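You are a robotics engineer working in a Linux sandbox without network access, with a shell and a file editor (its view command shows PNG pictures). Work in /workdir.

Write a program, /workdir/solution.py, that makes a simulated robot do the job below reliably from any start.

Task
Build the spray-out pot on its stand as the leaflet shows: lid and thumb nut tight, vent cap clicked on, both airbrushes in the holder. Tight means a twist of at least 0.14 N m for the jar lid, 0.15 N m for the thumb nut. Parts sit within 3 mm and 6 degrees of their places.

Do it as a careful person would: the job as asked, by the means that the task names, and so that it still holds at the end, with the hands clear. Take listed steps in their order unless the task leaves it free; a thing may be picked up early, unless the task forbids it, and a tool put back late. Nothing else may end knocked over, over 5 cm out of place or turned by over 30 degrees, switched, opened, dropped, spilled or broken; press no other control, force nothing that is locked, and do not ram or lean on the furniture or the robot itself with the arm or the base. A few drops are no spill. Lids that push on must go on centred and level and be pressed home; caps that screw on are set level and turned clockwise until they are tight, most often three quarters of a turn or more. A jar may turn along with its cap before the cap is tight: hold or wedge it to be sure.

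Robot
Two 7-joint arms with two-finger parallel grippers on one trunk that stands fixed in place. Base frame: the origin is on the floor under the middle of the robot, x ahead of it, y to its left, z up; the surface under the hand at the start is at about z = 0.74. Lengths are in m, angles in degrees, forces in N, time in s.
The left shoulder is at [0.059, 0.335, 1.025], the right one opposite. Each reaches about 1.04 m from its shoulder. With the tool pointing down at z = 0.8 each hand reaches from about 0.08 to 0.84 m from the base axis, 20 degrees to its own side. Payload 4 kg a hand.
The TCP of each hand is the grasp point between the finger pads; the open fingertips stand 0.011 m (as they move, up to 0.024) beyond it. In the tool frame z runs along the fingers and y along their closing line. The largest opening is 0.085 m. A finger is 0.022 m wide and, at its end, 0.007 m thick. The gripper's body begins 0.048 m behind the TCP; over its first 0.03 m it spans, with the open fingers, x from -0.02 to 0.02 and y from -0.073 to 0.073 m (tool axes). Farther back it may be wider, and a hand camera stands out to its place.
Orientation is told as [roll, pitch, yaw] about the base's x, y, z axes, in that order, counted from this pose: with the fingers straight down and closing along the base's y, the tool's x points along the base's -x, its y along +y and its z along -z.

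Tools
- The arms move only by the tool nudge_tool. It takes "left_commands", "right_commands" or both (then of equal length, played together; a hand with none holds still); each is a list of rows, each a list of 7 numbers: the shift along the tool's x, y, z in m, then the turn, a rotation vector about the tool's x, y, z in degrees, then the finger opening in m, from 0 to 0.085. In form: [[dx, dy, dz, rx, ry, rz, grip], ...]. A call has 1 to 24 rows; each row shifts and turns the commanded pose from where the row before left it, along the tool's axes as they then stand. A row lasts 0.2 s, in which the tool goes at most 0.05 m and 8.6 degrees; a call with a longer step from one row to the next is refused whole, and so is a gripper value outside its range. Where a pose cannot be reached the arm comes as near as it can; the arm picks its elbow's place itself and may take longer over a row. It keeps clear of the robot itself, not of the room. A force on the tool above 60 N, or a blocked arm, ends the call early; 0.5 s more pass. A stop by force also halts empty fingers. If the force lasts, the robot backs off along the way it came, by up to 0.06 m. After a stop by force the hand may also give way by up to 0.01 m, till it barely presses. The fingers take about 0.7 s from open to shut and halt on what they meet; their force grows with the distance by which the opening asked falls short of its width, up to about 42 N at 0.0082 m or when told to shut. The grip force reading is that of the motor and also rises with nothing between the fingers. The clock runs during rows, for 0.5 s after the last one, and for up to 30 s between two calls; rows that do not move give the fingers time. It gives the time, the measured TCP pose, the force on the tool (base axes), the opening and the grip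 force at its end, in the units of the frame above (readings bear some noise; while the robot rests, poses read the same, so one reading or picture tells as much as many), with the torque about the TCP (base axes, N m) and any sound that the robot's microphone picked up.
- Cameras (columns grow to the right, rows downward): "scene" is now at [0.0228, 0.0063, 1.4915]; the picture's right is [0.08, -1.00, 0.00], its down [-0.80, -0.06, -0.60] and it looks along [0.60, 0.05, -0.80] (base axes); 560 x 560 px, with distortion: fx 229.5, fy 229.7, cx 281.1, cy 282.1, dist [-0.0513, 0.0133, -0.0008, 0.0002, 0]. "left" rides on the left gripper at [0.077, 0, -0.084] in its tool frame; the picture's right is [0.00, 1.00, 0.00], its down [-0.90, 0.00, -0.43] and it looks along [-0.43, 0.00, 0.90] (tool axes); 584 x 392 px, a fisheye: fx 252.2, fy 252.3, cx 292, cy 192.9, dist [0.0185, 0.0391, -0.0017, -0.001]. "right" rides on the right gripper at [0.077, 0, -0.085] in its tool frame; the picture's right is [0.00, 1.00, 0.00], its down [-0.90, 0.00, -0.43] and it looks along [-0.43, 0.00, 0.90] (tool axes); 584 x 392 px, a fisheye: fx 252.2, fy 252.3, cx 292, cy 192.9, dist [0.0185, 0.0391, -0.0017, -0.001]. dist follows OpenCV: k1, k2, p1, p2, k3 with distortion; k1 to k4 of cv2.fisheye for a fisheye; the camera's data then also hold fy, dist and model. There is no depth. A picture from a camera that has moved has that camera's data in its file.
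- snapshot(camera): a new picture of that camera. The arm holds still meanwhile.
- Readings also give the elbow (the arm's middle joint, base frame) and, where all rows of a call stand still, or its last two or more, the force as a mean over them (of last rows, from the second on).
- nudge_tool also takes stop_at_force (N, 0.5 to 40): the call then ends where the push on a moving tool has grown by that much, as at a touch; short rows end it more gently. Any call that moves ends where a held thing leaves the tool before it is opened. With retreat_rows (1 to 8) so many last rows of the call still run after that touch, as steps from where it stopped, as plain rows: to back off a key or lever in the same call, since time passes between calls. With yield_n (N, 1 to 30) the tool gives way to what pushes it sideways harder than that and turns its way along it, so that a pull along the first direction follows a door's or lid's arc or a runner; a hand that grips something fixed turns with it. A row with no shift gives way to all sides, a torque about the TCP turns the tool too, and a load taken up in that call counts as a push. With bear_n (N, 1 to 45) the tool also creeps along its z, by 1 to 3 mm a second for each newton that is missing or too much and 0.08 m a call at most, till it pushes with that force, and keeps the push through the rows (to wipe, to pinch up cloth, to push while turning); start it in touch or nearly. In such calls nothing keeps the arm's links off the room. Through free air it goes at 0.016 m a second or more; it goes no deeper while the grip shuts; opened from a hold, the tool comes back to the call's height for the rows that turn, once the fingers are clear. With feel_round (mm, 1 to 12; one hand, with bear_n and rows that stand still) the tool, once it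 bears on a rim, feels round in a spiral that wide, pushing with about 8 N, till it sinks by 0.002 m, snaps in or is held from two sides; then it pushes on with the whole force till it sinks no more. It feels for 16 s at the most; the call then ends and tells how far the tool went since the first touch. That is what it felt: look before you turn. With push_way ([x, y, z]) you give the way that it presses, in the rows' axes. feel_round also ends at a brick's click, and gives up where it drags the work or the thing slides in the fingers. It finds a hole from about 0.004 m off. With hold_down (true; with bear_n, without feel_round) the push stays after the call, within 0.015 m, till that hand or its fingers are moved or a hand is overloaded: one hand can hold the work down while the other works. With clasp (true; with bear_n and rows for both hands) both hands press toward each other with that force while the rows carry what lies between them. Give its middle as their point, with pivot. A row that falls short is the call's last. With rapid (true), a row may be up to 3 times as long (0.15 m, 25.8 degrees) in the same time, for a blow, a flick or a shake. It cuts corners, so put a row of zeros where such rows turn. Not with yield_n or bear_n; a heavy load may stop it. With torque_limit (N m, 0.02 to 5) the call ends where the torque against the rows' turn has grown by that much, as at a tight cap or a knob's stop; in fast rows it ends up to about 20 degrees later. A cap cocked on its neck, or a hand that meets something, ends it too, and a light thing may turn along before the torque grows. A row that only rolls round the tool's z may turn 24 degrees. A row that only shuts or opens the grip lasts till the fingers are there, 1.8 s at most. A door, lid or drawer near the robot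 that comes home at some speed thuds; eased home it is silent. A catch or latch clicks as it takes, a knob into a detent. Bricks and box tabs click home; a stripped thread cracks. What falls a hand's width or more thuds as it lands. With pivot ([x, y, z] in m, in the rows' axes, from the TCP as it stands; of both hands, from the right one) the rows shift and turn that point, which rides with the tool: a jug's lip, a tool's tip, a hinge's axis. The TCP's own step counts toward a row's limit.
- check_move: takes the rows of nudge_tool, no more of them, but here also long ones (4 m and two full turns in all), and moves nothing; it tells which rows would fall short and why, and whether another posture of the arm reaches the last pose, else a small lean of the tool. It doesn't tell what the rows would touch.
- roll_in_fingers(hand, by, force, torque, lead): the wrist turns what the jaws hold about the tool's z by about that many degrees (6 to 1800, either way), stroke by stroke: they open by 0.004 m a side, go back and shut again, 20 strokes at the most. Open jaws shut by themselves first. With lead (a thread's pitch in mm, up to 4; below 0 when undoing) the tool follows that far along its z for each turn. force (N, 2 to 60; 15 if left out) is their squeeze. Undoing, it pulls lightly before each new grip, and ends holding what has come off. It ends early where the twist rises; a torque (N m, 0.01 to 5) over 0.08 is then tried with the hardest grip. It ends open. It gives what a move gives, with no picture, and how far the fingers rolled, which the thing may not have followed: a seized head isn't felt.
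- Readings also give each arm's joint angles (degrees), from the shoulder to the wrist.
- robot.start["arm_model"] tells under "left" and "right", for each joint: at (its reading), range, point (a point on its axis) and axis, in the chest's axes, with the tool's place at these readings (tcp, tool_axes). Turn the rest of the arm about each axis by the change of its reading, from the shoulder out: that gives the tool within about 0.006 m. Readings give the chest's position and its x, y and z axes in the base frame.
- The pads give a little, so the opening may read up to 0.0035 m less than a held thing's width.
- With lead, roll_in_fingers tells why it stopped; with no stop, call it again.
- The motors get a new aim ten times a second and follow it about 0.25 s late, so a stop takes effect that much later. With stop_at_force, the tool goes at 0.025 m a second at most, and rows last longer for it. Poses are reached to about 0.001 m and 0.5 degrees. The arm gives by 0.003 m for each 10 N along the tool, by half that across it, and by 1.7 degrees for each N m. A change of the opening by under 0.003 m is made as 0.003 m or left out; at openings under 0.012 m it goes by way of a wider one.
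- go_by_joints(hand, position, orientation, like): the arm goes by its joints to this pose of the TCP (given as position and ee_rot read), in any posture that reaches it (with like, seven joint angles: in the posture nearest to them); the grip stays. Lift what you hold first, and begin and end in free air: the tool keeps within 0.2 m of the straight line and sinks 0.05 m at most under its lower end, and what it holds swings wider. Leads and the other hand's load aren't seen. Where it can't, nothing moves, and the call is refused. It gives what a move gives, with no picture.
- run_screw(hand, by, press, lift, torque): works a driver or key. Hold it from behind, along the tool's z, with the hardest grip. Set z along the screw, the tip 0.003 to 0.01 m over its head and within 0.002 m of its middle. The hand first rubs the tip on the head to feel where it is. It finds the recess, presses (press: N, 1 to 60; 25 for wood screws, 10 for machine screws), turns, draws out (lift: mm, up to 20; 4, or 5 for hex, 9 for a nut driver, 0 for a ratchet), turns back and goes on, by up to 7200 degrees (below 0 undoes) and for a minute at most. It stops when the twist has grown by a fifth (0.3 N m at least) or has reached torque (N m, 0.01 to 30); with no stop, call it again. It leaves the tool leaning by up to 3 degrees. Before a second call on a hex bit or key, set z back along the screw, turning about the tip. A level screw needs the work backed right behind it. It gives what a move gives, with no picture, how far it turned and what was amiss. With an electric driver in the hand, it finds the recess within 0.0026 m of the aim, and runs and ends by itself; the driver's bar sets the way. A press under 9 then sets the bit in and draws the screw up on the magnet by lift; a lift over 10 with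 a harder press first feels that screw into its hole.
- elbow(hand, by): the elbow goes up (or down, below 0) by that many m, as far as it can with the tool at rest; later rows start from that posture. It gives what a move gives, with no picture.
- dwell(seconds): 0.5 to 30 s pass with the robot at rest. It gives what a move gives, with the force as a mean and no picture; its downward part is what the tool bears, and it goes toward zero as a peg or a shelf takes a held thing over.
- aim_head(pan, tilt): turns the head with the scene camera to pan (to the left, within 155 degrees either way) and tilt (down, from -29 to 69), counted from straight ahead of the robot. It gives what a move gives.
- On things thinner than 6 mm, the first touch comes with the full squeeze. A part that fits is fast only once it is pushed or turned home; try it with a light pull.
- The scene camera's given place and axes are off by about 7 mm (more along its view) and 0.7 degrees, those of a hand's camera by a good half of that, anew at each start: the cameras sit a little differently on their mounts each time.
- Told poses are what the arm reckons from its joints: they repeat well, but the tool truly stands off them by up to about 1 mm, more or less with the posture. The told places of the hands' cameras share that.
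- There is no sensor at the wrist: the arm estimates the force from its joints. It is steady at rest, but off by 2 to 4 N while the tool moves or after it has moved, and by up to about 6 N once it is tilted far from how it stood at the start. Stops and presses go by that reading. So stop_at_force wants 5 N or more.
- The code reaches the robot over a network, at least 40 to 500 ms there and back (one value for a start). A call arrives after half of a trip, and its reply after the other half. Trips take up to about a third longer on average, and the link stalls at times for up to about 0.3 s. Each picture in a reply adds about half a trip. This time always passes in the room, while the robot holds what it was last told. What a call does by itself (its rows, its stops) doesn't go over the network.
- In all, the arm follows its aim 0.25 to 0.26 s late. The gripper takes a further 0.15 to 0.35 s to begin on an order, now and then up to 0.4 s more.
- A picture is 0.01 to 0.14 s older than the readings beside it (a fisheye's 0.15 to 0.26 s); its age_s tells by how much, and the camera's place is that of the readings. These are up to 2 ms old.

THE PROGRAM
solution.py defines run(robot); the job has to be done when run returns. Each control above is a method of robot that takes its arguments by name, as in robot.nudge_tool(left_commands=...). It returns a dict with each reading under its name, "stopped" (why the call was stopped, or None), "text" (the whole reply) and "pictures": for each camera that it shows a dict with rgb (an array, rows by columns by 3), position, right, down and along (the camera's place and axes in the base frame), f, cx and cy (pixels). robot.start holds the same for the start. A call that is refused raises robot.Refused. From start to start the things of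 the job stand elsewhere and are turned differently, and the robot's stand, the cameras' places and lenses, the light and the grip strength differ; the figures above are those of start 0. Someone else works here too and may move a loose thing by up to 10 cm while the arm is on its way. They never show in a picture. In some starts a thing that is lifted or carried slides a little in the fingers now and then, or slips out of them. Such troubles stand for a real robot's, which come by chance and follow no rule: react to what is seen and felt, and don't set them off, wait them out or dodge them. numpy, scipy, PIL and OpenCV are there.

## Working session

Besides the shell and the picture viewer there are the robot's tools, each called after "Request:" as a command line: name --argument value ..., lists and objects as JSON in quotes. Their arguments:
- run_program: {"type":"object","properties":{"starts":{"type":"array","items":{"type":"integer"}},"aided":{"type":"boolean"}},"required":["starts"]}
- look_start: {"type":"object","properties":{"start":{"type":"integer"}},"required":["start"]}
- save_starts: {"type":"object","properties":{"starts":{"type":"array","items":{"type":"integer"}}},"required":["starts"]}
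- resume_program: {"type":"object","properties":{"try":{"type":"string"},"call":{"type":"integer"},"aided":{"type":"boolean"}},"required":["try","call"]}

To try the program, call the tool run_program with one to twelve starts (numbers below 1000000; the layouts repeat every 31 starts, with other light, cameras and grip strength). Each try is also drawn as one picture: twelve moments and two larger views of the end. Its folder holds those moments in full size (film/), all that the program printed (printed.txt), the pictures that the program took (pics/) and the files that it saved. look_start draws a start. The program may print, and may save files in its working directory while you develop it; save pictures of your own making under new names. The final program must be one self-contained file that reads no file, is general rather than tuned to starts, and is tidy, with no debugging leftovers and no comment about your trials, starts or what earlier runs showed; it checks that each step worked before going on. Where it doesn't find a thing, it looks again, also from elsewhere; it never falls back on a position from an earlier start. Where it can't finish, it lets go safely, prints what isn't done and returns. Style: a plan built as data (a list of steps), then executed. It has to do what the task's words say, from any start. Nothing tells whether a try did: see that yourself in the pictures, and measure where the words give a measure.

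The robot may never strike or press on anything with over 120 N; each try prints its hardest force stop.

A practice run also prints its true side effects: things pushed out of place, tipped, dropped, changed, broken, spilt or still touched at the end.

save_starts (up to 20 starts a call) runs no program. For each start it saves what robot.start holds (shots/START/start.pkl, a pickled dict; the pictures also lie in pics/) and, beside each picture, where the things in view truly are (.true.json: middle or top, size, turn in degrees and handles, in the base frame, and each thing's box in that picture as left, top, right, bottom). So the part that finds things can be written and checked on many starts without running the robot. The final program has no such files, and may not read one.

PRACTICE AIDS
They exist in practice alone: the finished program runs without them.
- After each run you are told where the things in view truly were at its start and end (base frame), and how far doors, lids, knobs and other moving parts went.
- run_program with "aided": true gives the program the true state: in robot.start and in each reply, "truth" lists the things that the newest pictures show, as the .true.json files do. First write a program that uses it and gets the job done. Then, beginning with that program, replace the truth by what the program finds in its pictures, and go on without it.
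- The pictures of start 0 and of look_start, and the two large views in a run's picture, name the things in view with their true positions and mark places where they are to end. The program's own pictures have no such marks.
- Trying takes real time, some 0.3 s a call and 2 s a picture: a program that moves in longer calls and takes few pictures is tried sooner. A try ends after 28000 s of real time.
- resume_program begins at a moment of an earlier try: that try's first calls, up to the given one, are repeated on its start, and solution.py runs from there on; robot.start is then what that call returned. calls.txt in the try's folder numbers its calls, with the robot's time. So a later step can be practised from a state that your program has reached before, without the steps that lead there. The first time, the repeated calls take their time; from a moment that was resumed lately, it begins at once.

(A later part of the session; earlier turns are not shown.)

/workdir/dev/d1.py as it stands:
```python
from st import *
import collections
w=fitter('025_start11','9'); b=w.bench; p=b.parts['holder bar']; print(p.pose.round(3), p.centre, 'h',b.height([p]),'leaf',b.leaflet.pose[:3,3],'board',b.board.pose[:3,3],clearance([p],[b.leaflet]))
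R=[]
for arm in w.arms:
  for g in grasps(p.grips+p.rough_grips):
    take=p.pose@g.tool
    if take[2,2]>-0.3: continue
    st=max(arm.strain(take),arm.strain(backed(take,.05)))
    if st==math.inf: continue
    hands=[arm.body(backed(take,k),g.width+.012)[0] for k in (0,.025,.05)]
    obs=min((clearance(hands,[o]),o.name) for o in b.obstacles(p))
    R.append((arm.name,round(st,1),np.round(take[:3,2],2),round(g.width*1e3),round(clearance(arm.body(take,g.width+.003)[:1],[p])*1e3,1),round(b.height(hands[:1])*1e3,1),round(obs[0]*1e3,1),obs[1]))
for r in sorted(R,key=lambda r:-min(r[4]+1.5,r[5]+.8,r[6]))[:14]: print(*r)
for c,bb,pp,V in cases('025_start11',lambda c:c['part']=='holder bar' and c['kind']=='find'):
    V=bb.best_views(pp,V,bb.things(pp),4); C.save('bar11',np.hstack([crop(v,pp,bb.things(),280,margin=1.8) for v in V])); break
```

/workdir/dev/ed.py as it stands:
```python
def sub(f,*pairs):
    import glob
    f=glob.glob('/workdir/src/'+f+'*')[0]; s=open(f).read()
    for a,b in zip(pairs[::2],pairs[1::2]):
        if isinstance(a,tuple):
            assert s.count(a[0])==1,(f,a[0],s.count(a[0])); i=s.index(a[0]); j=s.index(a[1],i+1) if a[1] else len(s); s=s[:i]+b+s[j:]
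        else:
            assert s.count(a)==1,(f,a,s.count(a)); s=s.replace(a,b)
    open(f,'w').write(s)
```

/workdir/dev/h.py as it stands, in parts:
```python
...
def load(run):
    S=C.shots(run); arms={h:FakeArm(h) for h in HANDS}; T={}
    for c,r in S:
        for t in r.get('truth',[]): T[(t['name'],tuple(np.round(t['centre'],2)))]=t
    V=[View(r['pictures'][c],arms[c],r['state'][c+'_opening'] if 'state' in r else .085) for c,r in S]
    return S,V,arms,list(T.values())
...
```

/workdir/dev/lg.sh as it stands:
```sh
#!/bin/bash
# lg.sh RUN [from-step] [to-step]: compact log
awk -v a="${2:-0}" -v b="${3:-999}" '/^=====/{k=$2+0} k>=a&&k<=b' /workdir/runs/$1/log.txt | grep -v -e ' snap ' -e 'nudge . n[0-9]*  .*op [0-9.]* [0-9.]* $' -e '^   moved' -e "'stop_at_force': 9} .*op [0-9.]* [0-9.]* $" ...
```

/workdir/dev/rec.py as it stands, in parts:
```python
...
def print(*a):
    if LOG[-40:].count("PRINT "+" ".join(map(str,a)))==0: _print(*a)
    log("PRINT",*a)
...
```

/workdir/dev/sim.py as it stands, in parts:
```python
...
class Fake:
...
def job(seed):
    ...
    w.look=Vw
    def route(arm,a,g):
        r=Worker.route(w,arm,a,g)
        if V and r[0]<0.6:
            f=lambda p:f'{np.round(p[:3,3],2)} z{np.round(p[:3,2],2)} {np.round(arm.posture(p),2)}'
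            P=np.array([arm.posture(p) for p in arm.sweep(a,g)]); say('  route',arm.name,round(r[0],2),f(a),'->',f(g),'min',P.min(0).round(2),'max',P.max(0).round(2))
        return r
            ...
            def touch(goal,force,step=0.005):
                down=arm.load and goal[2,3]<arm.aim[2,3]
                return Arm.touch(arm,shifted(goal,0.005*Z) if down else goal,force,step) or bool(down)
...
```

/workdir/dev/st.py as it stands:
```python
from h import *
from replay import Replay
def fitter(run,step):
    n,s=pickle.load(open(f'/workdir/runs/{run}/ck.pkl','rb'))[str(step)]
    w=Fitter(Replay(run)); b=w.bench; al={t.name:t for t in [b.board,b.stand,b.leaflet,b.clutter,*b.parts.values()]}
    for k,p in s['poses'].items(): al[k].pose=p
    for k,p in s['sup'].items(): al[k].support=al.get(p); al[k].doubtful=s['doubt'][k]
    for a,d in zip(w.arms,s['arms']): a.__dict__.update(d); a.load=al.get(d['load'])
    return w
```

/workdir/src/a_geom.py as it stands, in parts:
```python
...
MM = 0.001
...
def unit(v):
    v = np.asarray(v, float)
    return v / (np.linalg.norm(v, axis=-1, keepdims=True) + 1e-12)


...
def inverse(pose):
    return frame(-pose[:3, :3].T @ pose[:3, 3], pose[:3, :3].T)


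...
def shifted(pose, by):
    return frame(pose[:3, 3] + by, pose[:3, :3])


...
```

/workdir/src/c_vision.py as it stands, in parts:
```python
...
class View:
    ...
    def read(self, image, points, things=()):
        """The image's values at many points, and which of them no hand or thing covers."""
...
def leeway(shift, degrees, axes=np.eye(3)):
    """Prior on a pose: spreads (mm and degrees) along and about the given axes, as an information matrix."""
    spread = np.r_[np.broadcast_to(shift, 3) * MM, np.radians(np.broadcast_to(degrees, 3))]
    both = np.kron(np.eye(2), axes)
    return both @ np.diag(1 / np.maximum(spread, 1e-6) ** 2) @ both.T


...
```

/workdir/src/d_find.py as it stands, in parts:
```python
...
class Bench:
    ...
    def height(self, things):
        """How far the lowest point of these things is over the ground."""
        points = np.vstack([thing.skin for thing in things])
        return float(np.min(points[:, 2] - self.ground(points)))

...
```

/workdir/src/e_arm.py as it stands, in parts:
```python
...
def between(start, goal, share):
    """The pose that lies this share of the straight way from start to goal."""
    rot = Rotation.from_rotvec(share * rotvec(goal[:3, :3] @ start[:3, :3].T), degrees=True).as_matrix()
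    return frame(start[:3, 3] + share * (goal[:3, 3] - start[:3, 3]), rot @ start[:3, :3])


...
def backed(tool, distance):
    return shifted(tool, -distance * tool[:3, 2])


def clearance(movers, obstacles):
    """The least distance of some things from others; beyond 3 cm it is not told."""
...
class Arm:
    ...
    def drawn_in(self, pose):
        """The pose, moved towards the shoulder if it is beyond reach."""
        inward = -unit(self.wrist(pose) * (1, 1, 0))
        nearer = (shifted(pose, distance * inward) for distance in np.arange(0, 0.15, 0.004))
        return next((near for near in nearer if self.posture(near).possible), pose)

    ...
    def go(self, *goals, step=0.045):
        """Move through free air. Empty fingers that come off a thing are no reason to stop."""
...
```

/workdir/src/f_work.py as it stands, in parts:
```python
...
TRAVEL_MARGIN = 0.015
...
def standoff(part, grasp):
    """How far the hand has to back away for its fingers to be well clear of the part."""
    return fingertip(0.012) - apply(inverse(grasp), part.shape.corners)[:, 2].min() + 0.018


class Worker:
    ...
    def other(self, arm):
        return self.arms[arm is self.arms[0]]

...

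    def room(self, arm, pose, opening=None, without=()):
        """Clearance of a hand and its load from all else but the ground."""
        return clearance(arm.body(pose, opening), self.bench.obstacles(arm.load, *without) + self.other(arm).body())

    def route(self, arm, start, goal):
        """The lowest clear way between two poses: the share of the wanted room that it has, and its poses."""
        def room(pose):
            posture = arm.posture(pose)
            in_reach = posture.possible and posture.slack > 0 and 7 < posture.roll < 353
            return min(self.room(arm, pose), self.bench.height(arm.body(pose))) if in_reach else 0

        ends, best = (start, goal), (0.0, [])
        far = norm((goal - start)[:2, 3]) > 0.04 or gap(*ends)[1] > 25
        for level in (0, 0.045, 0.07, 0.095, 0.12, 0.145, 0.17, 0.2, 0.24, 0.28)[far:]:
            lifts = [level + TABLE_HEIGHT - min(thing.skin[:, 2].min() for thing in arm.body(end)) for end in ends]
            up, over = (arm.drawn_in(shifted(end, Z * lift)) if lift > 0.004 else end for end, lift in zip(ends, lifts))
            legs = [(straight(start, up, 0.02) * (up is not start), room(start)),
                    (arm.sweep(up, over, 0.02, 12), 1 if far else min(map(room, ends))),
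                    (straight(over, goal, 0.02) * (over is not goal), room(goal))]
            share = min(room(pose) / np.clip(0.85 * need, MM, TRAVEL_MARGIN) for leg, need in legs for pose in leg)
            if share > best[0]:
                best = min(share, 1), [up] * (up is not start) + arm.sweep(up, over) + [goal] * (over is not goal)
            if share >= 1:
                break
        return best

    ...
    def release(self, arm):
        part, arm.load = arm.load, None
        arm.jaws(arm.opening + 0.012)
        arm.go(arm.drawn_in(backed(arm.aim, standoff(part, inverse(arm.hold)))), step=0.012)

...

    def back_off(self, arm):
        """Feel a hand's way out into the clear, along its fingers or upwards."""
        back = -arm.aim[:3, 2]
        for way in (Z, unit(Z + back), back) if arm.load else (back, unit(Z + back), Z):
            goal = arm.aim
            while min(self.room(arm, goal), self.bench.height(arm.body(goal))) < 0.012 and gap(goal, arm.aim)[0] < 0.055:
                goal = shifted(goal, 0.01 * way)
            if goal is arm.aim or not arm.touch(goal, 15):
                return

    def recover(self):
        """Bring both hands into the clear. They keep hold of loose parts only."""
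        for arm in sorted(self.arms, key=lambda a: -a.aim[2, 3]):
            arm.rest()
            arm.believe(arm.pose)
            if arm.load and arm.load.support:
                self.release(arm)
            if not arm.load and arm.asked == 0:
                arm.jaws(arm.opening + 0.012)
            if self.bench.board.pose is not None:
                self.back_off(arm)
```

Request:
run_program --starts '[4,10,11,12,22,14,15,17]' --aided true

```text
start 4: the program ran to its end; ended at 1102 s after 548 calls; force stops 0; side effects: shirt pile tipped; shirt pile tipped; shirt pile on the floor; shirt pile on the floor; shirt ink was pushed out of place; shirt pile was pushed out of place; picture: runs/027_start4/film.png
truly, at the start (base frame, m): jar middle [0.557, 0.333, 0.78], turned 71.0 degrees; splash guard middle [0.745, 0.277, 0.765], turned 66.0 degrees; vent filter middle [0.523, 0.003, 0.754], turned 89.0 degrees; square post middle [0.758, -0.2, 0.8], turned -90.0 degrees; holder bar middle [0.691, -0.161, 0.754], turned -45.0 degrees; red-handled airbrush middle [0.457, 0.025, 0.747], turned 129.0 degrees; red-handled airbrush middle [0.513, -0.245, 0.751], turned 38.0 degrees; jar lid middle [0.527, 0.22, 0.763], turned 88.0 degrees; vent cap middle [0.757, 0.17, 0.756], turned -163.0 degrees; thumb nut middle [0.668, 0.201, 0.753], turned -157.0 degrees; pot stand middle [0.613, 0.05, 0.765], turned -90.0 degrees; pot board middle [0.658, 0.05, 0.751], turned -90.0 degrees; ink middle [0.538, -0.445, 0.777], turned -90.0 degrees; fixative middle [0.608, -0.48, 0.777], turned -90.0 degrees; thinner middle [0.543, -0.515, 0.777], turned -90.0 degrees; pad box middle [0.573, 0.555, 0.754], turned -2.0 degrees
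truly, at the end (base frame, m): jar middle [0.613, 0.112, 0.792], turned 65.0 degrees; square post middle [0.613, -0.007, 0.812], turned -90.0 degrees; holder bar middle [0.613, -0.007, 0.851], turned -90.0 degrees; red-handled airbrush middle [0.618, 0.033, 0.875], turned -89.0 degrees; red-handled airbrush middle [0.61, -0.044, 0.875], turned 54.0 degrees; jar lid middle [0.61, 0.113, 0.833], turned -93.0 degrees; vent cap middle [0.613, 0.112, 0.853], turned -176.0 degrees; thumb nut middle [0.613, -0.007, 0.862], turned -167.0 degrees; caddy middle [0.593, -0.665, 0.757], turned -90.0 degrees; thinner middle [0.546, -0.522, 0.777], turned -97.0 degrees; ink middle [0.546, -0.493, 0.777], turned -56.0 degrees; pad box middle [0.573, 0.555, 0.754], turned -2.0 degrees; polish tin middle [0.563, 0.635, 0.753], turned -90.0 degrees; fixative middle [0.608, -0.48, 0.777], turned -90.0 degrees; lacquer bottle middle [0.598, 0.715, 0.777], turned -90.0 degrees; brown carton right wall middle [0.413, 0.775, 0.744], turned to 2.0 degrees (shut 90.0, open 0.0)
truly, parts that move: brown carton right wall turns from 90 (shut) to 0 (open) degrees: 2 at the start, 2 to 2 on the way, 2 at the end; brown carton right top flap turns from 90 (shut) to 0 (open) degrees: -0 at the start, -0 to -0 on the way, -0 at the end
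set the second airbrush into the holder: the right hand has no clear way
FAILED set the second airbrush into the holder
take the hands away: the right hand has no clear way
FAILED take the hands away
NOT DONE

start 10: the program ran to its end; ended at 1144 s after 597 calls; force stops 0; side effects: none; picture: runs/027_start10/film.png
truly, at the start (base frame, m): jar middle [0.475, 0.319, 0.78], turned -109.0 degrees; splash guard middle [0.594, 0.395, 0.759], turned 139.0 degrees; vent filter middle [0.741, 0.312, 0.754], turned -173.0 degrees; square post middle [0.708, -0.2, 0.8], turned -90.0 degrees; holder bar middle [0.646, -0.037, 0.754], turned -98.0 degrees; red-handled airbrush middle [0.566, -0.125, 0.78], turned -90.0 degrees; red-handled airbrush middle [0.447, -0.077, 0.75], turned -40.0 degrees; jar lid middle [0.509, 0.219, 0.763], turned 24.0 degrees; vent cap middle [0.67, 0.15, 0.756], turned -80.0 degrees; thumb nut middle [0.756, -0.071, 0.751], turned -89.0 degrees; pot stand middle [0.563, 0.05, 0.765], turned -90.0 degrees; pot board middle [0.608, 0.05, 0.751], turned -90.0 degrees; pad box middle [0.523, 0.555, 0.754], turned -2.0 degrees; ink middle [0.488, -0.445, 0.777], turned -90.0 degrees; polish tin middle [0.513, 0.635, 0.753], turned -90.0 degrees; pot leaflet middle [0.878, 0.05, 0.873], turned -90.0 degrees
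truly, at the end (base frame, m): jar middle [0.564, 0.112, 0.792], turned -49.0 degrees; square post middle [0.563, -0.008, 0.812], turned -90.0 degrees; holder bar middle [0.562, -0.008, 0.851], turned -91.0 degrees; red-handled airbrush middle [0.567, 0.032, 0.875], turned -92.0 degrees; red-handled airbrush middle [0.566, -0.048, 0.875], turned -91.0 degrees; jar lid middle [0.562, 0.112, 0.833], turned -89.0 degrees; vent cap middle [0.564, 0.112, 0.853], turned -94.0 degrees; thumb nut middle [0.562, -0.008, 0.862], turned -177.0 degrees; thinner middle [0.493, -0.515, 0.777], turned -90.0 degrees; ink middle [0.488, -0.445, 0.777], turned -90.0 degrees; fixative middle [0.558, -0.48, 0.777], turned -90.0 degrees; pad box middle [0.523, 0.555, 0.754], turned -2.0 degrees; polish tin middle [0.513, 0.635, 0.753], turned -90.0 degrees; folded white t-shirt middle [0.353, -0.66, 0.771], turned -89.0 degrees; folded white t-shirt middle [0.363, -0.656, 0.75], turned -91.0 degrees; caddy middle [0.543, -0.665, 0.757], turned -90.0 degrees
done

start 11: the program ran to its end; ended at 694 s after 374 calls; force stops 0; side effects: none; picture: runs/027_start11/film.png
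truly, at the start (base frame, m): jar middle [0.692, 0.286, 0.78], turned 128.0 degrees; splash guard middle [0.475, 0.344, 0.759], turned 178.0 degrees; vent filter middle [0.592, 0.289, 0.754], turned -159.0 degrees; square post middle [0.708, -0.25, 0.8], turned -90.0 degrees; holder bar middle [0.753, 0.021, 0.752], turned -91.0 degrees; red-handled airbrush middle [0.573, -0.345, 0.749], turned 56.0 degrees; red-handled airbrush middle [0.566, -0.245, 0.78], turned -90.0 degrees; jar lid middle [0.469, 0.209, 0.763], turned -59.0 degrees; vent cap middle [0.619, 0.152, 0.756], turned -40.0 degrees; thumb nut middle [0.728, 0.119, 0.753], turned -160.0 degrees; pad box middle [0.523, 0.505, 0.754], turned -2.0 degrees; polish tin middle [0.513, 0.585, 0.753], turned -90.0 degrees; pot stand middle [0.563, 0.0, 0.765], turned -90.0 degrees; pot board middle [0.608, 0.0, 0.751], turned -90.0 degrees; lacquer bottle middle [0.548, 0.665, 0.777], turned -90.0 degrees
truly, at the end (base frame, m): jar middle [0.564, 0.061, 0.792], turned -97.0 degrees; square post middle [0.563, -0.059, 0.812], turned -90.0 degrees; holder bar middle [0.754, 0.021, 0.752], turned -91.0 degrees; red-handled airbrush middle [0.573, -0.345, 0.749], turned 56.0 degrees; red-handled airbrush middle [0.566, -0.244, 0.78], turned -93.0 degrees; jar lid middle [0.561, 0.061, 0.833], turned -89.0 degrees; vent cap middle [0.564, 0.061, 0.853], turned -39.0 degrees; thumb nut middle [0.728, 0.119, 0.753], turned -160.0 degrees; ink middle [0.488, -0.495, 0.777], turned -90.0 degrees; thinner middle [0.493, -0.565, 0.777], turned -90.0 degrees; fixative middle [0.558, -0.53, 0.777], turned -90.0 degrees; pad box middle [0.523, 0.505, 0.754], turned -2.0 degrees; polish tin middle [0.513, 0.585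, 0.753], turned -90.0 degrees; lacquer bottle middle [0.548, 0.665, 0.777], turned -90.0 degrees; folded white t-shirt middle [0.353, -0.71, 0.771], turned -89.0 degrees; folded white t-shirt middle [0.363, -0.706, 0.75], turned -91.0 degrees
truly, parts that move: brown carton right top flap turns from 90 (shut) to 0 (open) degrees: -0 at the start, -0 to -0 on the way, -0 at the end
set the holder bar on the post: the holder bar cannot be taken to a better place
FAILED set the holder bar on the post
NOT DONE

start 12: the program ran to its end; ended at 1294 s after 597 calls; force stops 0; side effects: none; picture: runs/027_start12/film.png
truly, at the start (base frame, m): jar middle [0.702, 0.162, 0.78], turned 24.0 degrees; splash guard middle [0.534, 0.171, 0.765], turned 89.0 degrees; vent filter middle [0.588, 0.082, 0.754], turned -112.0 degrees; square post middle [0.708, -0.35, 0.8], turned -90.0 degrees; holder bar middle [0.668, 0.045, 0.754], turned -70.0 degrees; red-handled airbrush middle [0.453, -0.356, 0.751], turned 12.0 degrees; red-handled airbrush middle [0.576, -0.427, 0.751], turned -46.0 degrees; jar lid middle [0.47, 0.052, 0.763], turned -97.0 degrees; vent cap middle [0.739, -0.06, 0.756], turned -160.0 degrees; thumb nut middle [0.741, -0.229, 0.753], turned -79.0 degrees; pot stand middle [0.563, -0.1, 0.765], turned -90.0 degrees; pot board middle [0.608, -0.1, 0.751], turned -90.0 degrees; pad box middle [0.523, 0.405, 0.754], turned -2.0 degrees; polish tin middle [0.513, 0.485, 0.753], turned -90.0 degrees
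truly, at the end (base frame, m): jar middle [0.563, -0.038, 0.792], turned -161.0 degrees; square post middle [0.563, -0.158, 0.812], turned -90.0 degrees; holder bar middle [0.563, -0.158, 0.851], turned -91.0 degrees; red-handled airbrush middle [0.568, -0.118, 0.875], turned -90.0 degrees; red-handled airbrush middle [0.567, -0.198, 0.875], turned -90.0 degrees; jar lid middle [0.561, -0.038, 0.833], turned -86.0 degrees; vent cap middle [0.563, -0.038, 0.853], turned -155.0 degrees; thumb nut middle [0.563, -0.158, 0.862], turned -57.0 degrees; ink middle [0.488, -0.595, 0.777], turned -90.0 degrees; lacquer bottle middle [0.548, 0.565, 0.777], turned -90.0 degrees; polish tin middle [0.513, 0.485, 0.753], turned -90.0 degrees; pad box middle [0.523, 0.405, 0.754], turned -2.0 degrees; touch-up bottle middle [0.543, 0.635, 0.777], turned -90.0 degrees; fixative middle [0.558, -0.63, 0.777], turned -90.0 degrees; thinner middle [0.493, -0.665, 0.777], turned -90.0 degrees; brown carton back top flap middle [0.449, 0.655, 0.751], turned to 0.0 degrees (shut 90.0, open 0.0)
truly, parts that move: brown carton right top flap turns from 90 (shut) to 0 (open) degrees: -0 at the start, -0 to -0 on the way, -0 at the end; brown carton back top flap turns from 90 (shut) to 0 (open) degrees: 0 at the start, 0 to 0 on the way, 0 at the end
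set the second airbrush into the holder: the second airbrush has slid in the fingers
done

start 22: the program ran to its end; ended at 1176 s after 553 calls; force stops 0; side effects: none; picture: runs/027_start22/film.png
truly, at the start (base frame, m): jar middle [0.794, 0.391, 0.78], turned -92.0 degrees; splash guard middle [0.611, 0.387, 0.765], turned 103.0 degrees; vent filter middle [0.522, 0.17, 0.754], turned -121.0 degrees; square post middle [0.758, -0.15, 0.8], turned -90.0 degrees; holder bar middle [0.753, 0.192, 0.754], turned 176.0 degrees; red-handled airbrush middle [0.533, -0.22, 0.751], turned 52.0 degrees; red-handled airbrush middle [0.616, -0.144, 0.78], turned -90.0 degrees; jar lid middle [0.558, 0.301, 0.763], turned -105.0 degrees; vent cap middle [0.674, 0.29, 0.756], turned 59.0 degrees; thumb nut middle [0.709, 0.041, 0.753], turned -49.0 degrees; folded white t-shirt middle [0.403, -0.61, 0.771], turned -89.0 degrees; thinner middle [0.543, -0.465, 0.777], turned -90.0 degrees; folded white t-shirt middle [0.413, -0.605, 0.75], turned -91.0 degrees; caddy middle [0.593, -0.615, 0.757], turned -90.0 degrees; ink middle [0.538, -0.395, 0.777], turned -90.0 degrees; fixative middle [0.608, -0.43, 0.777], turned -90.0 degrees
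truly, at the end (base frame, m): jar middle [0.613, 0.162, 0.792], turned 104.0 degrees; square post middle [0.613, 0.042, 0.812], turned -90.0 degrees; holder bar middle [0.613, 0.042, 0.851], turned 89.0 degrees; red-handled airbrush middle [0.616, 0.003, 0.875], turned -91.0 degrees; red-handled airbrush middle [0.618, 0.082, 0.875], turned -89.0 degrees; jar lid middle [0.611, 0.162, 0.833], turned -90.0 degrees; vent cap middle [0.613, 0.162, 0.853], turned 53.0 degrees; thumb nut middle [0.612, 0.042, 0.862], turned -46.0 degrees; thinner middle [0.543, -0.465, 0.777], turned -90.0 degrees; folded white t-shirt middle [0.403, -0.61, 0.771], turned -89.0 degrees; ink middle [0.538, -0.395, 0.777], turned -90.0 degrees; folded white t-shirt middle [0.413, -0.605, 0.75], turned -91.0 degrees; fixative middle [0.608, -0.43, 0.777], turned -90.0 degrees; pad box middle [0.573, 0.605, 0.754], turned -2.0 degrees; caddy middle [0.593, -0.615, 0.757], turned -90.0 degrees; polish tin middle [0.563, 0.685, 0.753], turned -90.0 degrees
truly, parts that move: brown carton right wall turns from 90 (shut) to 0 (open) degrees: 2 at the start, 2 to 2 on the way, 2 at the end
done

start 14: the program ran to its end; ended at 1142 s after 500 calls; force stops 0; side effects: none; picture: runs/027_start14/film.png
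truly, at the start (base frame, m): jar middle [0.706, 0.242, 0.78], turned 112.0 degrees; splash guard middle [0.429, 0.155, 0.759], turned -95.0 degrees; vent filter middle [0.681, 0.181, 0.754], turned 16.0 degrees; square post middle [0.708, -0.3, 0.8], turned -90.0 degrees; holder bar middle [0.665, -0.007, 0.754], turned -67.0 degrees; red-handled airbrush middle [0.566, -0.225, 0.78], turned -90.0 degrees; red-handled airbrush middle [0.566, -0.295, 0.78], turned -90.0 degrees; jar lid middle [0.569, 0.122, 0.763], turned -101.0 degrees; vent cap middle [0.692, 0.124, 0.756], turned 170.0 degrees; thumb nut middle [0.726, -0.262, 0.753], turned 171.0 degrees; pad box middle [0.523, 0.455, 0.754], turned -2.0 degrees; pot stand middle [0.563, -0.05, 0.765], turned -90.0 degrees; polish tin middle [0.513, 0.535, 0.753], turned -90.0 degrees; pot board middle [0.608, -0.05, 0.751], turned -90.0 degrees; lacquer bottle middle [0.548, 0.615, 0.777], turned -90.0 degrees
truly, at the end (base frame, m): jar middle [0.564, 0.012, 0.792], turned -60.0 degrees; square post middle [0.562, -0.108, 0.812], turned -90.0 degrees; holder bar middle [0.562, -0.108, 0.851], turned -91.0 degrees; red-handled airbrush middle [0.566, -0.147, 0.875], turned -91.0 degrees; red-handled airbrush middle [0.567, -0.068, 0.874], turned -89.0 degrees; jar lid middle [0.562, 0.012, 0.833], turned -90.0 degrees; vent cap middle [0.564, 0.012, 0.853], turned 141.0 degrees; thumb nut middle [0.561, -0.108, 0.862], turned -164.0 degrees; ink middle [0.488, -0.545, 0.777], turned -90.0 degrees; thinner middle [0.493, -0.615, 0.777], turned -90.0 degrees; polish tin middle [0.513, 0.535, 0.753], turned -90.0 degrees; pad box middle [0.523, 0.455, 0.754], turned -2.0 degrees; fixative middle [0.558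, -0.58, 0.777], turned -90.0 degrees; lacquer bottle middle [0.548, 0.615, 0.777], turned -90.0 degrees; touch-up bottle middle [0.543, 0.685, 0.777], turned -90.0 degrees; brown carton right top flap middle [0.445, 0.675, 0.744], turned to -0.0 degrees (shut 90.0, open 0.0)
truly, parts that move: brown carton right top flap turns from 90 (shut) to 0 (open) degrees: -0 at the start, -0 to -0 on the way, -0 at the end; brown carton right wall turns from 90 (shut) to 0 (open) degrees: 2 at the start, 2 to 2 on the way, 2 at the end
set the holder bar on the post: the holder bar is no longer where it was
done

start 15: the program ran to its end; ended at 1212 s after 591 calls; force stops 0; side effects: none; picture: runs/027_start15/film.png
truly, at the start (base frame, m): jar middle [0.525, 0.275, 0.778], turned -82.0 degrees; splash guard middle [0.439, 0.051, 0.759], turned -90.0 degrees; vent filter middle [0.606, 0.267, 0.752], turned 160.0 degrees; square post middle [0.708, -0.3, 0.8], turned -90.0 degrees; holder bar middle [0.66, -0.016, 0.754], turned -104.0 degrees; red-handled airbrush middle [0.566, -0.224, 0.78], turned -90.0 degrees; red-handled airbrush middle [0.434, -0.216, 0.749], turned 38.0 degrees; jar lid middle [0.481, 0.176, 0.763], turned 74.0 degrees; vent cap middle [0.732, 0.078, 0.756], turned 18.0 degrees; thumb nut middle [0.725, -0.101, 0.753], turned -171.0 degrees; pot stand middle [0.563, -0.05, 0.765], turned -90.0 degrees; pot board middle [0.608, -0.05, 0.751], turned -90.0 degrees; pad box middle [0.523, 0.455, 0.754], turned -2.0 degrees; pot leaflet middle [0.875, -0.067, 0.873], turned -90.0 degrees; polish tin middle [0.513, 0.535, 0.753], turned -90.0 degrees; lacquer bottle middle [0.548, 0.615, 0.777], turned -90.0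 degrees
truly, at the end (base frame, m): jar middle [0.563, 0.012, 0.792], turned -85.0 degrees; square post middle [0.562, -0.108, 0.812], turned -90.0 degrees; holder bar middle [0.562, -0.108, 0.851], turned -91.0 degrees; red-handled airbrush middle [0.566, -0.068, 0.875], turned -91.0 degrees; red-handled airbrush middle [0.566, -0.147, 0.874], turned -91.0 degrees; jar lid middle [0.561, 0.012, 0.833], turned -89.0 degrees; vent cap middle [0.563, 0.012, 0.853], turned 4.0 degrees; thumb nut middle [0.561, -0.108, 0.862], turned -149.0 degrees; ink middle [0.488, -0.545, 0.777], turned -90.0 degrees; thinner middle [0.493, -0.615, 0.777], turned -90.0 degrees; polish tin middle [0.513, 0.535, 0.753], turned -90.0 degrees; pad box middle [0.523, 0.455, 0.754], turned -2.0 degrees; fixative middle [0.558, -0.58, 0.777], turned -90.0 degrees; lacquer bottle middle [0.548, 0.615, 0.777], turned -90.0 degrees; touch-up bottle middle [0.543, 0.685, 0.777], turned -90.0 degrees; brown carton right top flap middle [0.445, 0.675, 0.744], turned to -0.0 degrees (shut 90.0, open 0.0)
truly, parts that move: brown carton right top flap turns from 90 (shut) to 0 (open) degrees: -0 at the start, -0 to -0 on the way, -0 at the end
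set the thumb nut on the stud: the thumb nut has slipped out of the fingers
set the second airbrush into the holder: the second airbrush has slipped out of the fingers
done

start 17: the program ran to its end; ended at 1273 s after 620 calls; force stops 0; side effects: none; picture: runs/027_start17/film.png
truly, at the start (base frame, m): jar middle [0.739, 0.316, 0.78], turned 80.0 degrees; splash guard middle [0.545, 0.308, 0.765], turned 154.0 degrees; vent filter middle [0.592, 0.222, 0.754], turned 71.0 degrees; square post middle [0.708, -0.2, 0.8], turned -90.0 degrees; holder bar middle [0.656, 0.068, 0.754], turned 111.0 degrees; red-handled airbrush middle [0.422, -0.084, 0.747], turned 126.0 degrees; red-handled airbrush middle [0.508, -0.247, 0.753], turned 63.0 degrees; jar lid middle [0.496, 0.227, 0.763], turned -89.0 degrees; vent cap middle [0.736, -0.051, 0.756], turned -70.0 degrees; thumb nut middle [0.637, -0.069, 0.753], turned -179.0 degrees; pot stand middle [0.563, 0.05, 0.765], turned -90.0 degrees; pot board middle [0.608, 0.05, 0.751], turned -90.0 degrees; ink middle [0.488, -0.445, 0.777], turned -90.0 degrees; pad box middle [0.523, 0.555, 0.754], turned -2.0 degrees; pot leaflet middle [0.882, 0.054, 0.873], turned -91.0 degrees; fixative middle [0.558, -0.48, 0.777], turned -90.0 degrees
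truly, at the end (base frame, m): jar middle [0.563, 0.11, 0.792], turned -119.0 degrees; square post middle [0.563, -0.009, 0.812], turned -90.0 degrees; holder bar middle [0.562, -0.009, 0.851], turned 88.0 degrees; red-handled airbrush middle [0.566, -0.049, 0.875], turned -91.0 degrees; red-handled airbrush middle [0.568, 0.031, 0.875], turned -91.0 degrees; jar lid middle [0.561, 0.11, 0.833], turned -90.0 degrees; vent cap middle [0.563, 0.11, 0.853], turned -56.0 degrees; thumb nut middle [0.562, -0.009, 0.862], turned -173.0 degrees; thinner middle [0.493, -0.515, 0.777], turned -90.0 degrees; ink middle [0.488, -0.445, 0.777], turned -90.0 degrees; fixative middle [0.558, -0.48, 0.777], turned -90.0 degrees; pad box middle [0.523, 0.555, 0.754], turned -2.0 degrees; polish tin middle [0.513, 0.635, 0.753], turned -90.0 degrees; folded white t-shirt middle [0.353, -0.66, 0.771], turned -89.0 degrees; folded white t-shirt middle [0.363, -0.656, 0.75], turned -91.0 degrees; caddy middle [0.543, -0.665, 0.757], turned -90.0 degrees
hang the splash guard into the jar: the splash guard is no longer where it was
screw the thumb nut tight: the thumb nut does not come tight
done
```

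```bash
cd /workdir/dev; cat > j.py <<'E'
import pickle,sys,numpy as np
run,h,a,b=sys.argv[1:5]
c=pickle.load(open(f'/workdir/runs/{run}/calls.pkl','rb'))
for i,(n,kw,r) in enumerate(c):
    if int(a)<=i<=int(b) and isinstance(r,dict) and (h+'_commands' in kw or kw.get('hand')==h):
        print(i,n[:3],len(kw.get(h+'_commands',[])),np.round(r[h+'_position'],2),np.round(r[h+'_ee_rot']).astype(int),np.round(r[h+'_joint angles']).astype(int),np.round(r[h+'_elbow'],2),(r['stopped'] or '')[:30])
E
W=170 bash lg.sh 027_start4 12 13 | grep -v -e SHOWS | uniq | head -24; cat /tmp/sim1.txt | cut -c1-250
```

```text
===== 12 408 t 848.1
CHOOSE first airbrush left cost 5.7 open 0.033 take-tilt 14 give-tilt 80 tool [44.6 20.6  3.6]
CHOOSE first airbrush left cost 3.6 open 0.033 take-tilt 4 give-tilt 80 tool [32.  18.9  3.3]
  #430 t885.4 nudge l n13 {'stop_at_force': 6} [0.6586, 0.0534, 0.8779] [81.5, -1.9, 167.8] F [0.2, 1.4, 1.0] op 0.0109 44.6 stopped in row 13 (left hand): TOUCH
INSERTED first airbrush proud -0.0
   JUMP first airbrush [-2.8  2.9  0.2] [ 1.  -4.   0.6] 0.6s
CHECK first airbrush True [-0.9  0.8 -0.1]
===== 13 436 t 890.0
CHOOSE second airbrush None 0.6s
CHOOSE second airbrush right cost 7.0 open 0.033 take-tilt 6 give-tilt 100 tool [29.4 20.6 -3.6]
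  #452 t917.0 elbow r n0 {'by': 0.017} [0.4917, -0.0134, 0.9053] [-90.1, 5.6, -178.5] F [-1.4, 0.4, -2.3] op 0.0116 44.5 
  #460 t927.5 elbow l n0 {'by': 0.029} [0.6075, 0.1022, 0.9248] [0.1, 50.7, 90.0] F [-0.9, 0.1, -0.3] op 0.0228 0.0 
  #465 t932.7 nudge r n13 {'stop_at_force': 6} [0.576, -0.0498, 0.8878] [-97.3, 1.5, 161.9] F [-2.0, -1.9, -2.1] op 0.0116 45.0 stopped in row 5 (right hand): TOUCH
  #466 t951.1 nudge r n8 {'bear_n': 10, 'feel_round': 3} [0.5746, -0.0526, 0.8676] [-99.4, 5.6, 162.4] F [-2.9, -3.4, 7.4] op 0.0116 45.3 the right tool went since the fi
  #467 t953.2 nudge r n8 {'bear_n': 4} [0.5739, -0.0521, 0.8682] [-99.3, 5.4, 162.9] F [-1.3, -2.3, 3.7] op 0.0116 44.9 
INSERTED second airbrush proud -2.0
   JUMP second airbrush [5.  1.4 2.7] [ 1.7  7.9 -6.1] 0.8s
CHECK second airbrush False [ 2.  -1.1  0.2]
CHOOSE second airbrush right cost 4.0 open 0.024 take-tilt 4 give-tilt 0 tool [ 4.   0.  15.1]
PRINT set the second airbrush into the holder: the right hand has no clear way
  #482 t979.2 nudge r n12 {'stop_at_force': 15} [0.5454, -0.1508, 0.8504] [-99.2, 5.0, 163.0] F [-1.5, -0.8, 0.8] op 0.0231 0.0 
CHOOSE second airbrush right cost 7.4 open 0.034 take-tilt 27 give-tilt 23 tool [14.5  3.6 17.1]
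PRINT set the second airbrush into the holder: the right hand has no clear way
  #487 t988.4 nudge r n12 {'stop_at_force': 15} [0.5286, -0.2074, 0.8407] [-99.2, 5.0, 162.9] F [-0.1, -0.2, 1.9] op 0.0343 0.0 
34 FAIL 406 {slide: 1, elbow: 9, drop: 2} {j6: 35.0, elb: 1.08, arms: 0.22} [6x the post cannot be taken to a better place] 23s
39 FAIL 496 {elbow: 5, slide: 1} {j6: 35.75, elb: 1.1, arms: 0.18} [7x the second airbrush cannot be taken to a better place, 8x the second airbrush cannot be taken to a better place] 38s
42 FAIL 339 {elbow: 5} {j6: 27.03, elb: 1.13, arms: 0.21} [8x the holder bar cannot be taken to a better place] 66s
44 FAIL 533 {slide: 3, elbow: 5, aside: 1} {j6: 29.49, elb: 1.13, arms: 0.17} [8x the left hand has no clear way] 86s
45 FAIL 353 {elbow: 3, drop: 1, slide: 3, aside: 1} {j6: 38.83, elb: 1.07, arms: 0.19} [8x the post cannot be taken to a better place] 63s
46 FAIL 327 {elbow: 1, slide: 1, aside: 1} {j6: 35.84, elb: 1.08, arms: 0.21} [8x the post cannot be taken to a better place] 61s
51 FAIL 655 {slide: 2, elbow: 7, drop: 1, aside: 11} {j6: 27.16, elb: 1.12, arms: 0.19} [2x the post does not sit in its place, 1x the right hand has no clear way, 4x the post cannot be taken to a better place] 41s
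54 FAIL 653 {elbow: 9, drop: 1, aside: 10, slide: 1} {j6: 31.28, elb: 1.12, arms: 0.18} [2x the holder bar does not sit in its place, 5x the holder bar cannot be taken to a better place] 99s
59 FAIL 714 {drop: 4, elbow: 6, slide: 4, aside: 10} {j6: 33.36, elb: 1.02, arms: 0.19} [1x the post does not sit in its place, 4x the post cannot be taken to a better place] 43s
60 FAIL 368 {drop: 1, elbow: 2, slide: 2, aside: 1} {j6: 36.19, elb: 1.01, arms: 0.22} [7x the post cannot be taken to a better place] 33s
62 FAIL 339 {elbow: 5, drop: 1} {j6: 26.1, elb: 1.11, arms: 0.2} [7x the post cannot be taken to a better place] 24s
63 FAIL 393 {elbow: 2, slide: 3, aside: 3} {j6: 26.75, elb: 1.06, arms: 0.19} [8x the post cannot be taken to a better place] 37s
65 FAIL 408 {slide: 2, drop: 2, aside: 1, elbow: 5} {j6: 39.0, elb: 1.12, arms: 0.21} [7x the post cannot be taken to a better place] 31s
68 FAIL 430 {drop: 2, elbow: 10, aside: 1, slide: 1} {j6: 34.45, elb: 1.11, arms: 0.19} [7x the post cannot be taken to a better place] 53s
70 FAIL 606 {drop: 2, elbow: 6, slide: 5} {j6: 36.01, elb: 1.09, arms: 0.19} [7x the second airbrush cannot be taken to a better place, 8x the second airbrush cannot be taken to a better place] 43s
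73 FAIL 446 {elbow: 9, drop: 1, aside: 2, slide: 1} {j6: 27.07, elb: 1.09, arms: 0.21} [8x the holder bar cannot be taken to a better place] 86s
75 FAIL 429 {slide: 4, drop: 1, elbow: 8, aside: 3} {j6: 29.49, elb: 1.12, arms: 0.16} [8x the post cannot be taken to a better place] 73s
78 FAIL 356 {elbow: 7, slide: 2, aside: 1} {j6: 37.21, elb: 1.12, arms: 0.22} [7x the post cannot be taken to a better place] 30s
86 FAIL 593 {elbow: 3, slide: 3, drop: 3} {j6: 29.13, elb: 1.07, arms: 0.19} [4x the second airbrush cannot be taken to a better place] 76s
90 FAIL 674 {drop: 3, elbow: 10, slide: 2} {j6: 25.11, elb: 1.02, arms: 0.19} [7x the second airbrush cannot be taken to a better place, 8x the second airbrush cannot be taken to a better place] 49s
ok 42/62 calls 553 {'slide': 136, 'elbow': 424, 'drop': 83, 'aside': 79} cpu 34
```

View /workdir/runs/027_start4/film.png

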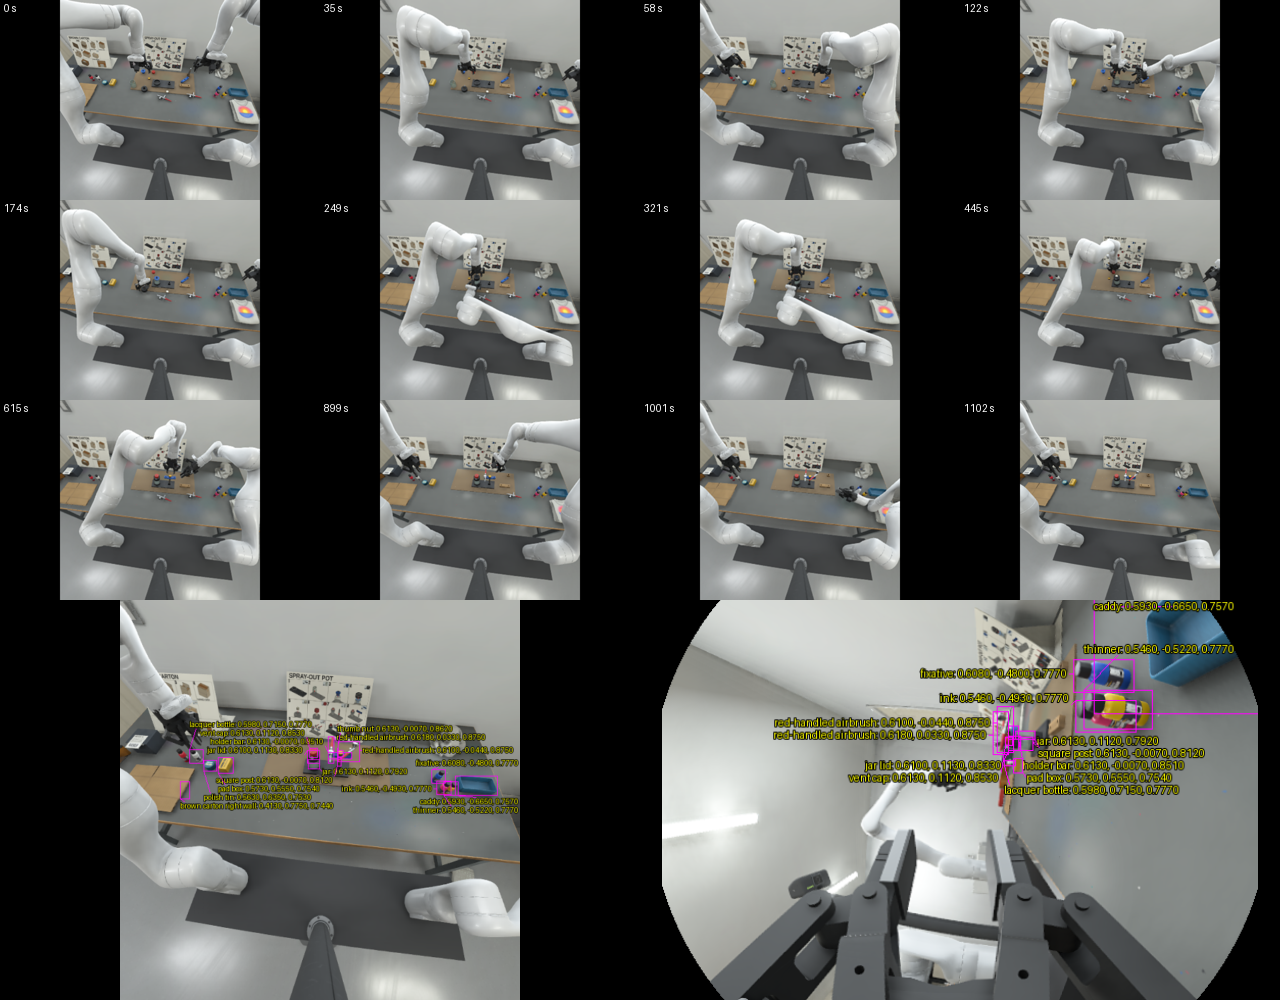

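```bash
cd /workdir; cat > /tmp/e.py <<'E'
exec(open('/workdir/dev/ed.py').read())
sub('f',('    def back_off','    def recover'),'''    def way_out(self, arm, distance):
        """The roomiest place this far back from where a hand is: along its fingers, upwards, or in between."""
        def room(way):
            rooms = [self.leeway(arm, shifted(arm.aim, share * distance * way)) for share in np.linspace(0.1, 1, 10)]
            return np.mean(np.minimum(rooms, TRAVEL_MARGIN) + 9 * np.minimum(rooms, 2 * MM))

        back = -arm.aim[:3, 2]
        ways = [unit(back + rise * Z) for rise in (0, 0.2, 0.5, 1, 2)] + [Z]
        return arm.drawn_in(shifted(arm.aim, distance * max(ways, key=room)))

    def back_off(self, arm):
        """Feel a hand's way out into the clear."""
        room, goal = self.leeway(arm, arm.aim), self.way_out(arm, 0.045)
        if room < min(0.012, self.leeway(arm, goal)):
            arm.touch(goal, 15)

''',
'arm.go(arm.drawn_in(backed(arm.aim, standoff(part, inverse(arm.hold)))), step=0.012)','arm.go(self.way_out(arm, standoff(part, inverse(arm.hold))), step=0.012)',
('    def room(self','    def route'),'''    def room(self, arm, pose):
        """Clearance of a hand and its load from all else."""
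        body, obstacles = arm.body(pose), self.bench.obstacles(arm.load) + self.other(arm).body()
        return min(clearance(body, obstacles), self.bench.height(body))

''',
'return min(self.room(arm, pose), self.bench.height(arm.body(pose))) if in_reach else 0','return self.room(arm, pose) if in_reach else -1',
'share = min(room(pose) / np.clip(0.85 * need, MM, TRAVEL_MARGIN) for leg, need in legs for pose in leg)',
'''share = min((room(pose) + np.clip(2 * MM - tight, 0, 4 * MM)) / np.clip(0.85 * tight, 1.7 * MM, TRAVEL_MARGIN)
                        for leg, tight in legs for pose in leg)''')
s=open('src/f_work.py').read().replace('self.leeway(','self.room('); open('src/f_work.py','w').write(s)
E
python3 /tmp/e.py; cd dev; for s in 34 45 46 51 62 39 ; do echo $s; done | xargs -P2 -I{} sh -c 'python3 sim.py {} $(({}+1)) 0.15 0.3 -v 2>&1 | uniq | cut -c1-110 | grep -B6 -m1 -e "better place" > /tmp/o{}'; tail /tmp/o{34,45,46,51,62,39}; python3 d1.py 2>&1 | sed -n '6,12p'
```

```text
==> /tmp/o34 <==
PRINT set the post into its socket: the post has slipped out of the fingers
grip left post lean 15 [ 34.  48.  15.  93. -40.  39. -93.]
free left post lean 75 [  61.   83.   19.   50.   86.   44. -132.]
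grip right post lean 12 [ 23.  59.  28.  56. -26.  58.   2.]
lands post [ 0.836 -0.195  0.749] tilt 94
PRINT set the post into its socket: the post has slipped out of the fingers
PRINT set the post into its socket: the post cannot be taken to a better place

==> /tmp/o45 <==
grip left vent cap lean 0 [ 17.  64.  -3.  50.   3.  67. 111.]
free left vent cap lean 0 [ 29.  47.  -7.  67.   6.  66. 114.]
STEP set the post into its socket
grip right post lean 0 [ 11.  59.  21.  54. -19.  70.  97.]
free right post lean 0 [ 36.  45.  21.  82. -18.  56.  80.]
lands post [ 0.502 -0.077  0.753] tilt 90
PRINT set the post into its socket: the post cannot be taken to a better place

==> /tmp/o46 <==
grip left vent cap lean 12 [ 31.  67.  20.  45.  -9.  63. 126.]
free left vent cap lean 12 [ 47.  42.  18.  79.  -3.  52. 132.]
STEP set the post into its socket
grip right post lean 0 [  9.  58.  18.  54. -16.  69.  96.]
free right post lean 0 [ 34.  45.  18.  82. -15.  56.  78.]
lands post [ 0.506 -0.126  0.753] tilt 90
PRINT set the post into its socket: the post cannot be taken to a better place

==> /tmp/o51 <==
grip right post lean 0 [17. 71.  2. 33. -2. 76. 74.]
  route right 0.0 [ 0.73 -0.13  0.79] z[ 0.  0. -1.] [  0.71  78.59   0.   252.83] -> [ 0.67 -0.21  0.81] z[ 0
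  route right 0.0 [ 0.45 -0.5   1.03] z[ 0.  0. -1.] [  0.53  73.79   0.   312.88] -> [ 0.67 -0.21  0.81] z[ 0
PRINT set the post into its socket: the right hand has no clear way
free right post lean 0 [22. 62. -3. 53.  3. 65. 95.]
lands post [ 0.705 -0.036  0.753] tilt 90
PRINT set the post into its socket: the post cannot be taken to a better place

==> /tmp/o62 <==
grip right vent cap lean 12 [ 25.  72.  29.  33. -33.  67.  24.]
free right vent cap lean 12 [ 50.  52.  33.  63. -29.  60.  11.]
STEP set the post into its socket
grip right post lean 12 [ 16.  57.  22.  59. -21.  55.   4.]
lands post [ 0.67  -0.118  0.753] tilt 90
PRINT set the post into its socket: the post has slipped out of the fingers
PRINT set the post into its socket: the post cannot be taken to a better place

==> /tmp/o39 <==
STEP set the first airbrush into the holder
grip right first airbrush lean 2 [ 31.  45.  18.  98. -20.  38.  -6.]
free right first airbrush lean 80 [ -7.  70. -11.  71. -74.  76.  48.]
STEP set the second airbrush into the holder
grip right second airbrush lean 5 [  6.  45.  13.  98. -22.  36.  45.]
PRINT set the second airbrush into the holder: the second airbrush has slid in the fingers
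PRINT set the second airbrush into the holder: the second airbrush cannot be taken to a better place
right 0.2 [ 0.1   0.44 -0.89] 25 0.6 0.8 7.6 leaflet
left 0 [ 0.08 -0.47 -0.88] 25 0.1 0.7 6.5 leaflet
left 0 [ 0.08 -0.47 -0.88] 25 0.1 0.7 6.5 leaflet
left 0 [ 0.13 -0.66 -0.74] 25 -0.9 -0.0 5.1 leaflet
left 0 [ 0.13 -0.66 -0.74] 25 -1.3 -0.0 5.1 leaflet
right 0 [ 0.16  0.63 -0.76] 25 -1.4 0.0 6.5 leaflet
right 0 [ 0.16  0.63 -0.76] 25 -1.4 0.0 6.5 leaflet
```

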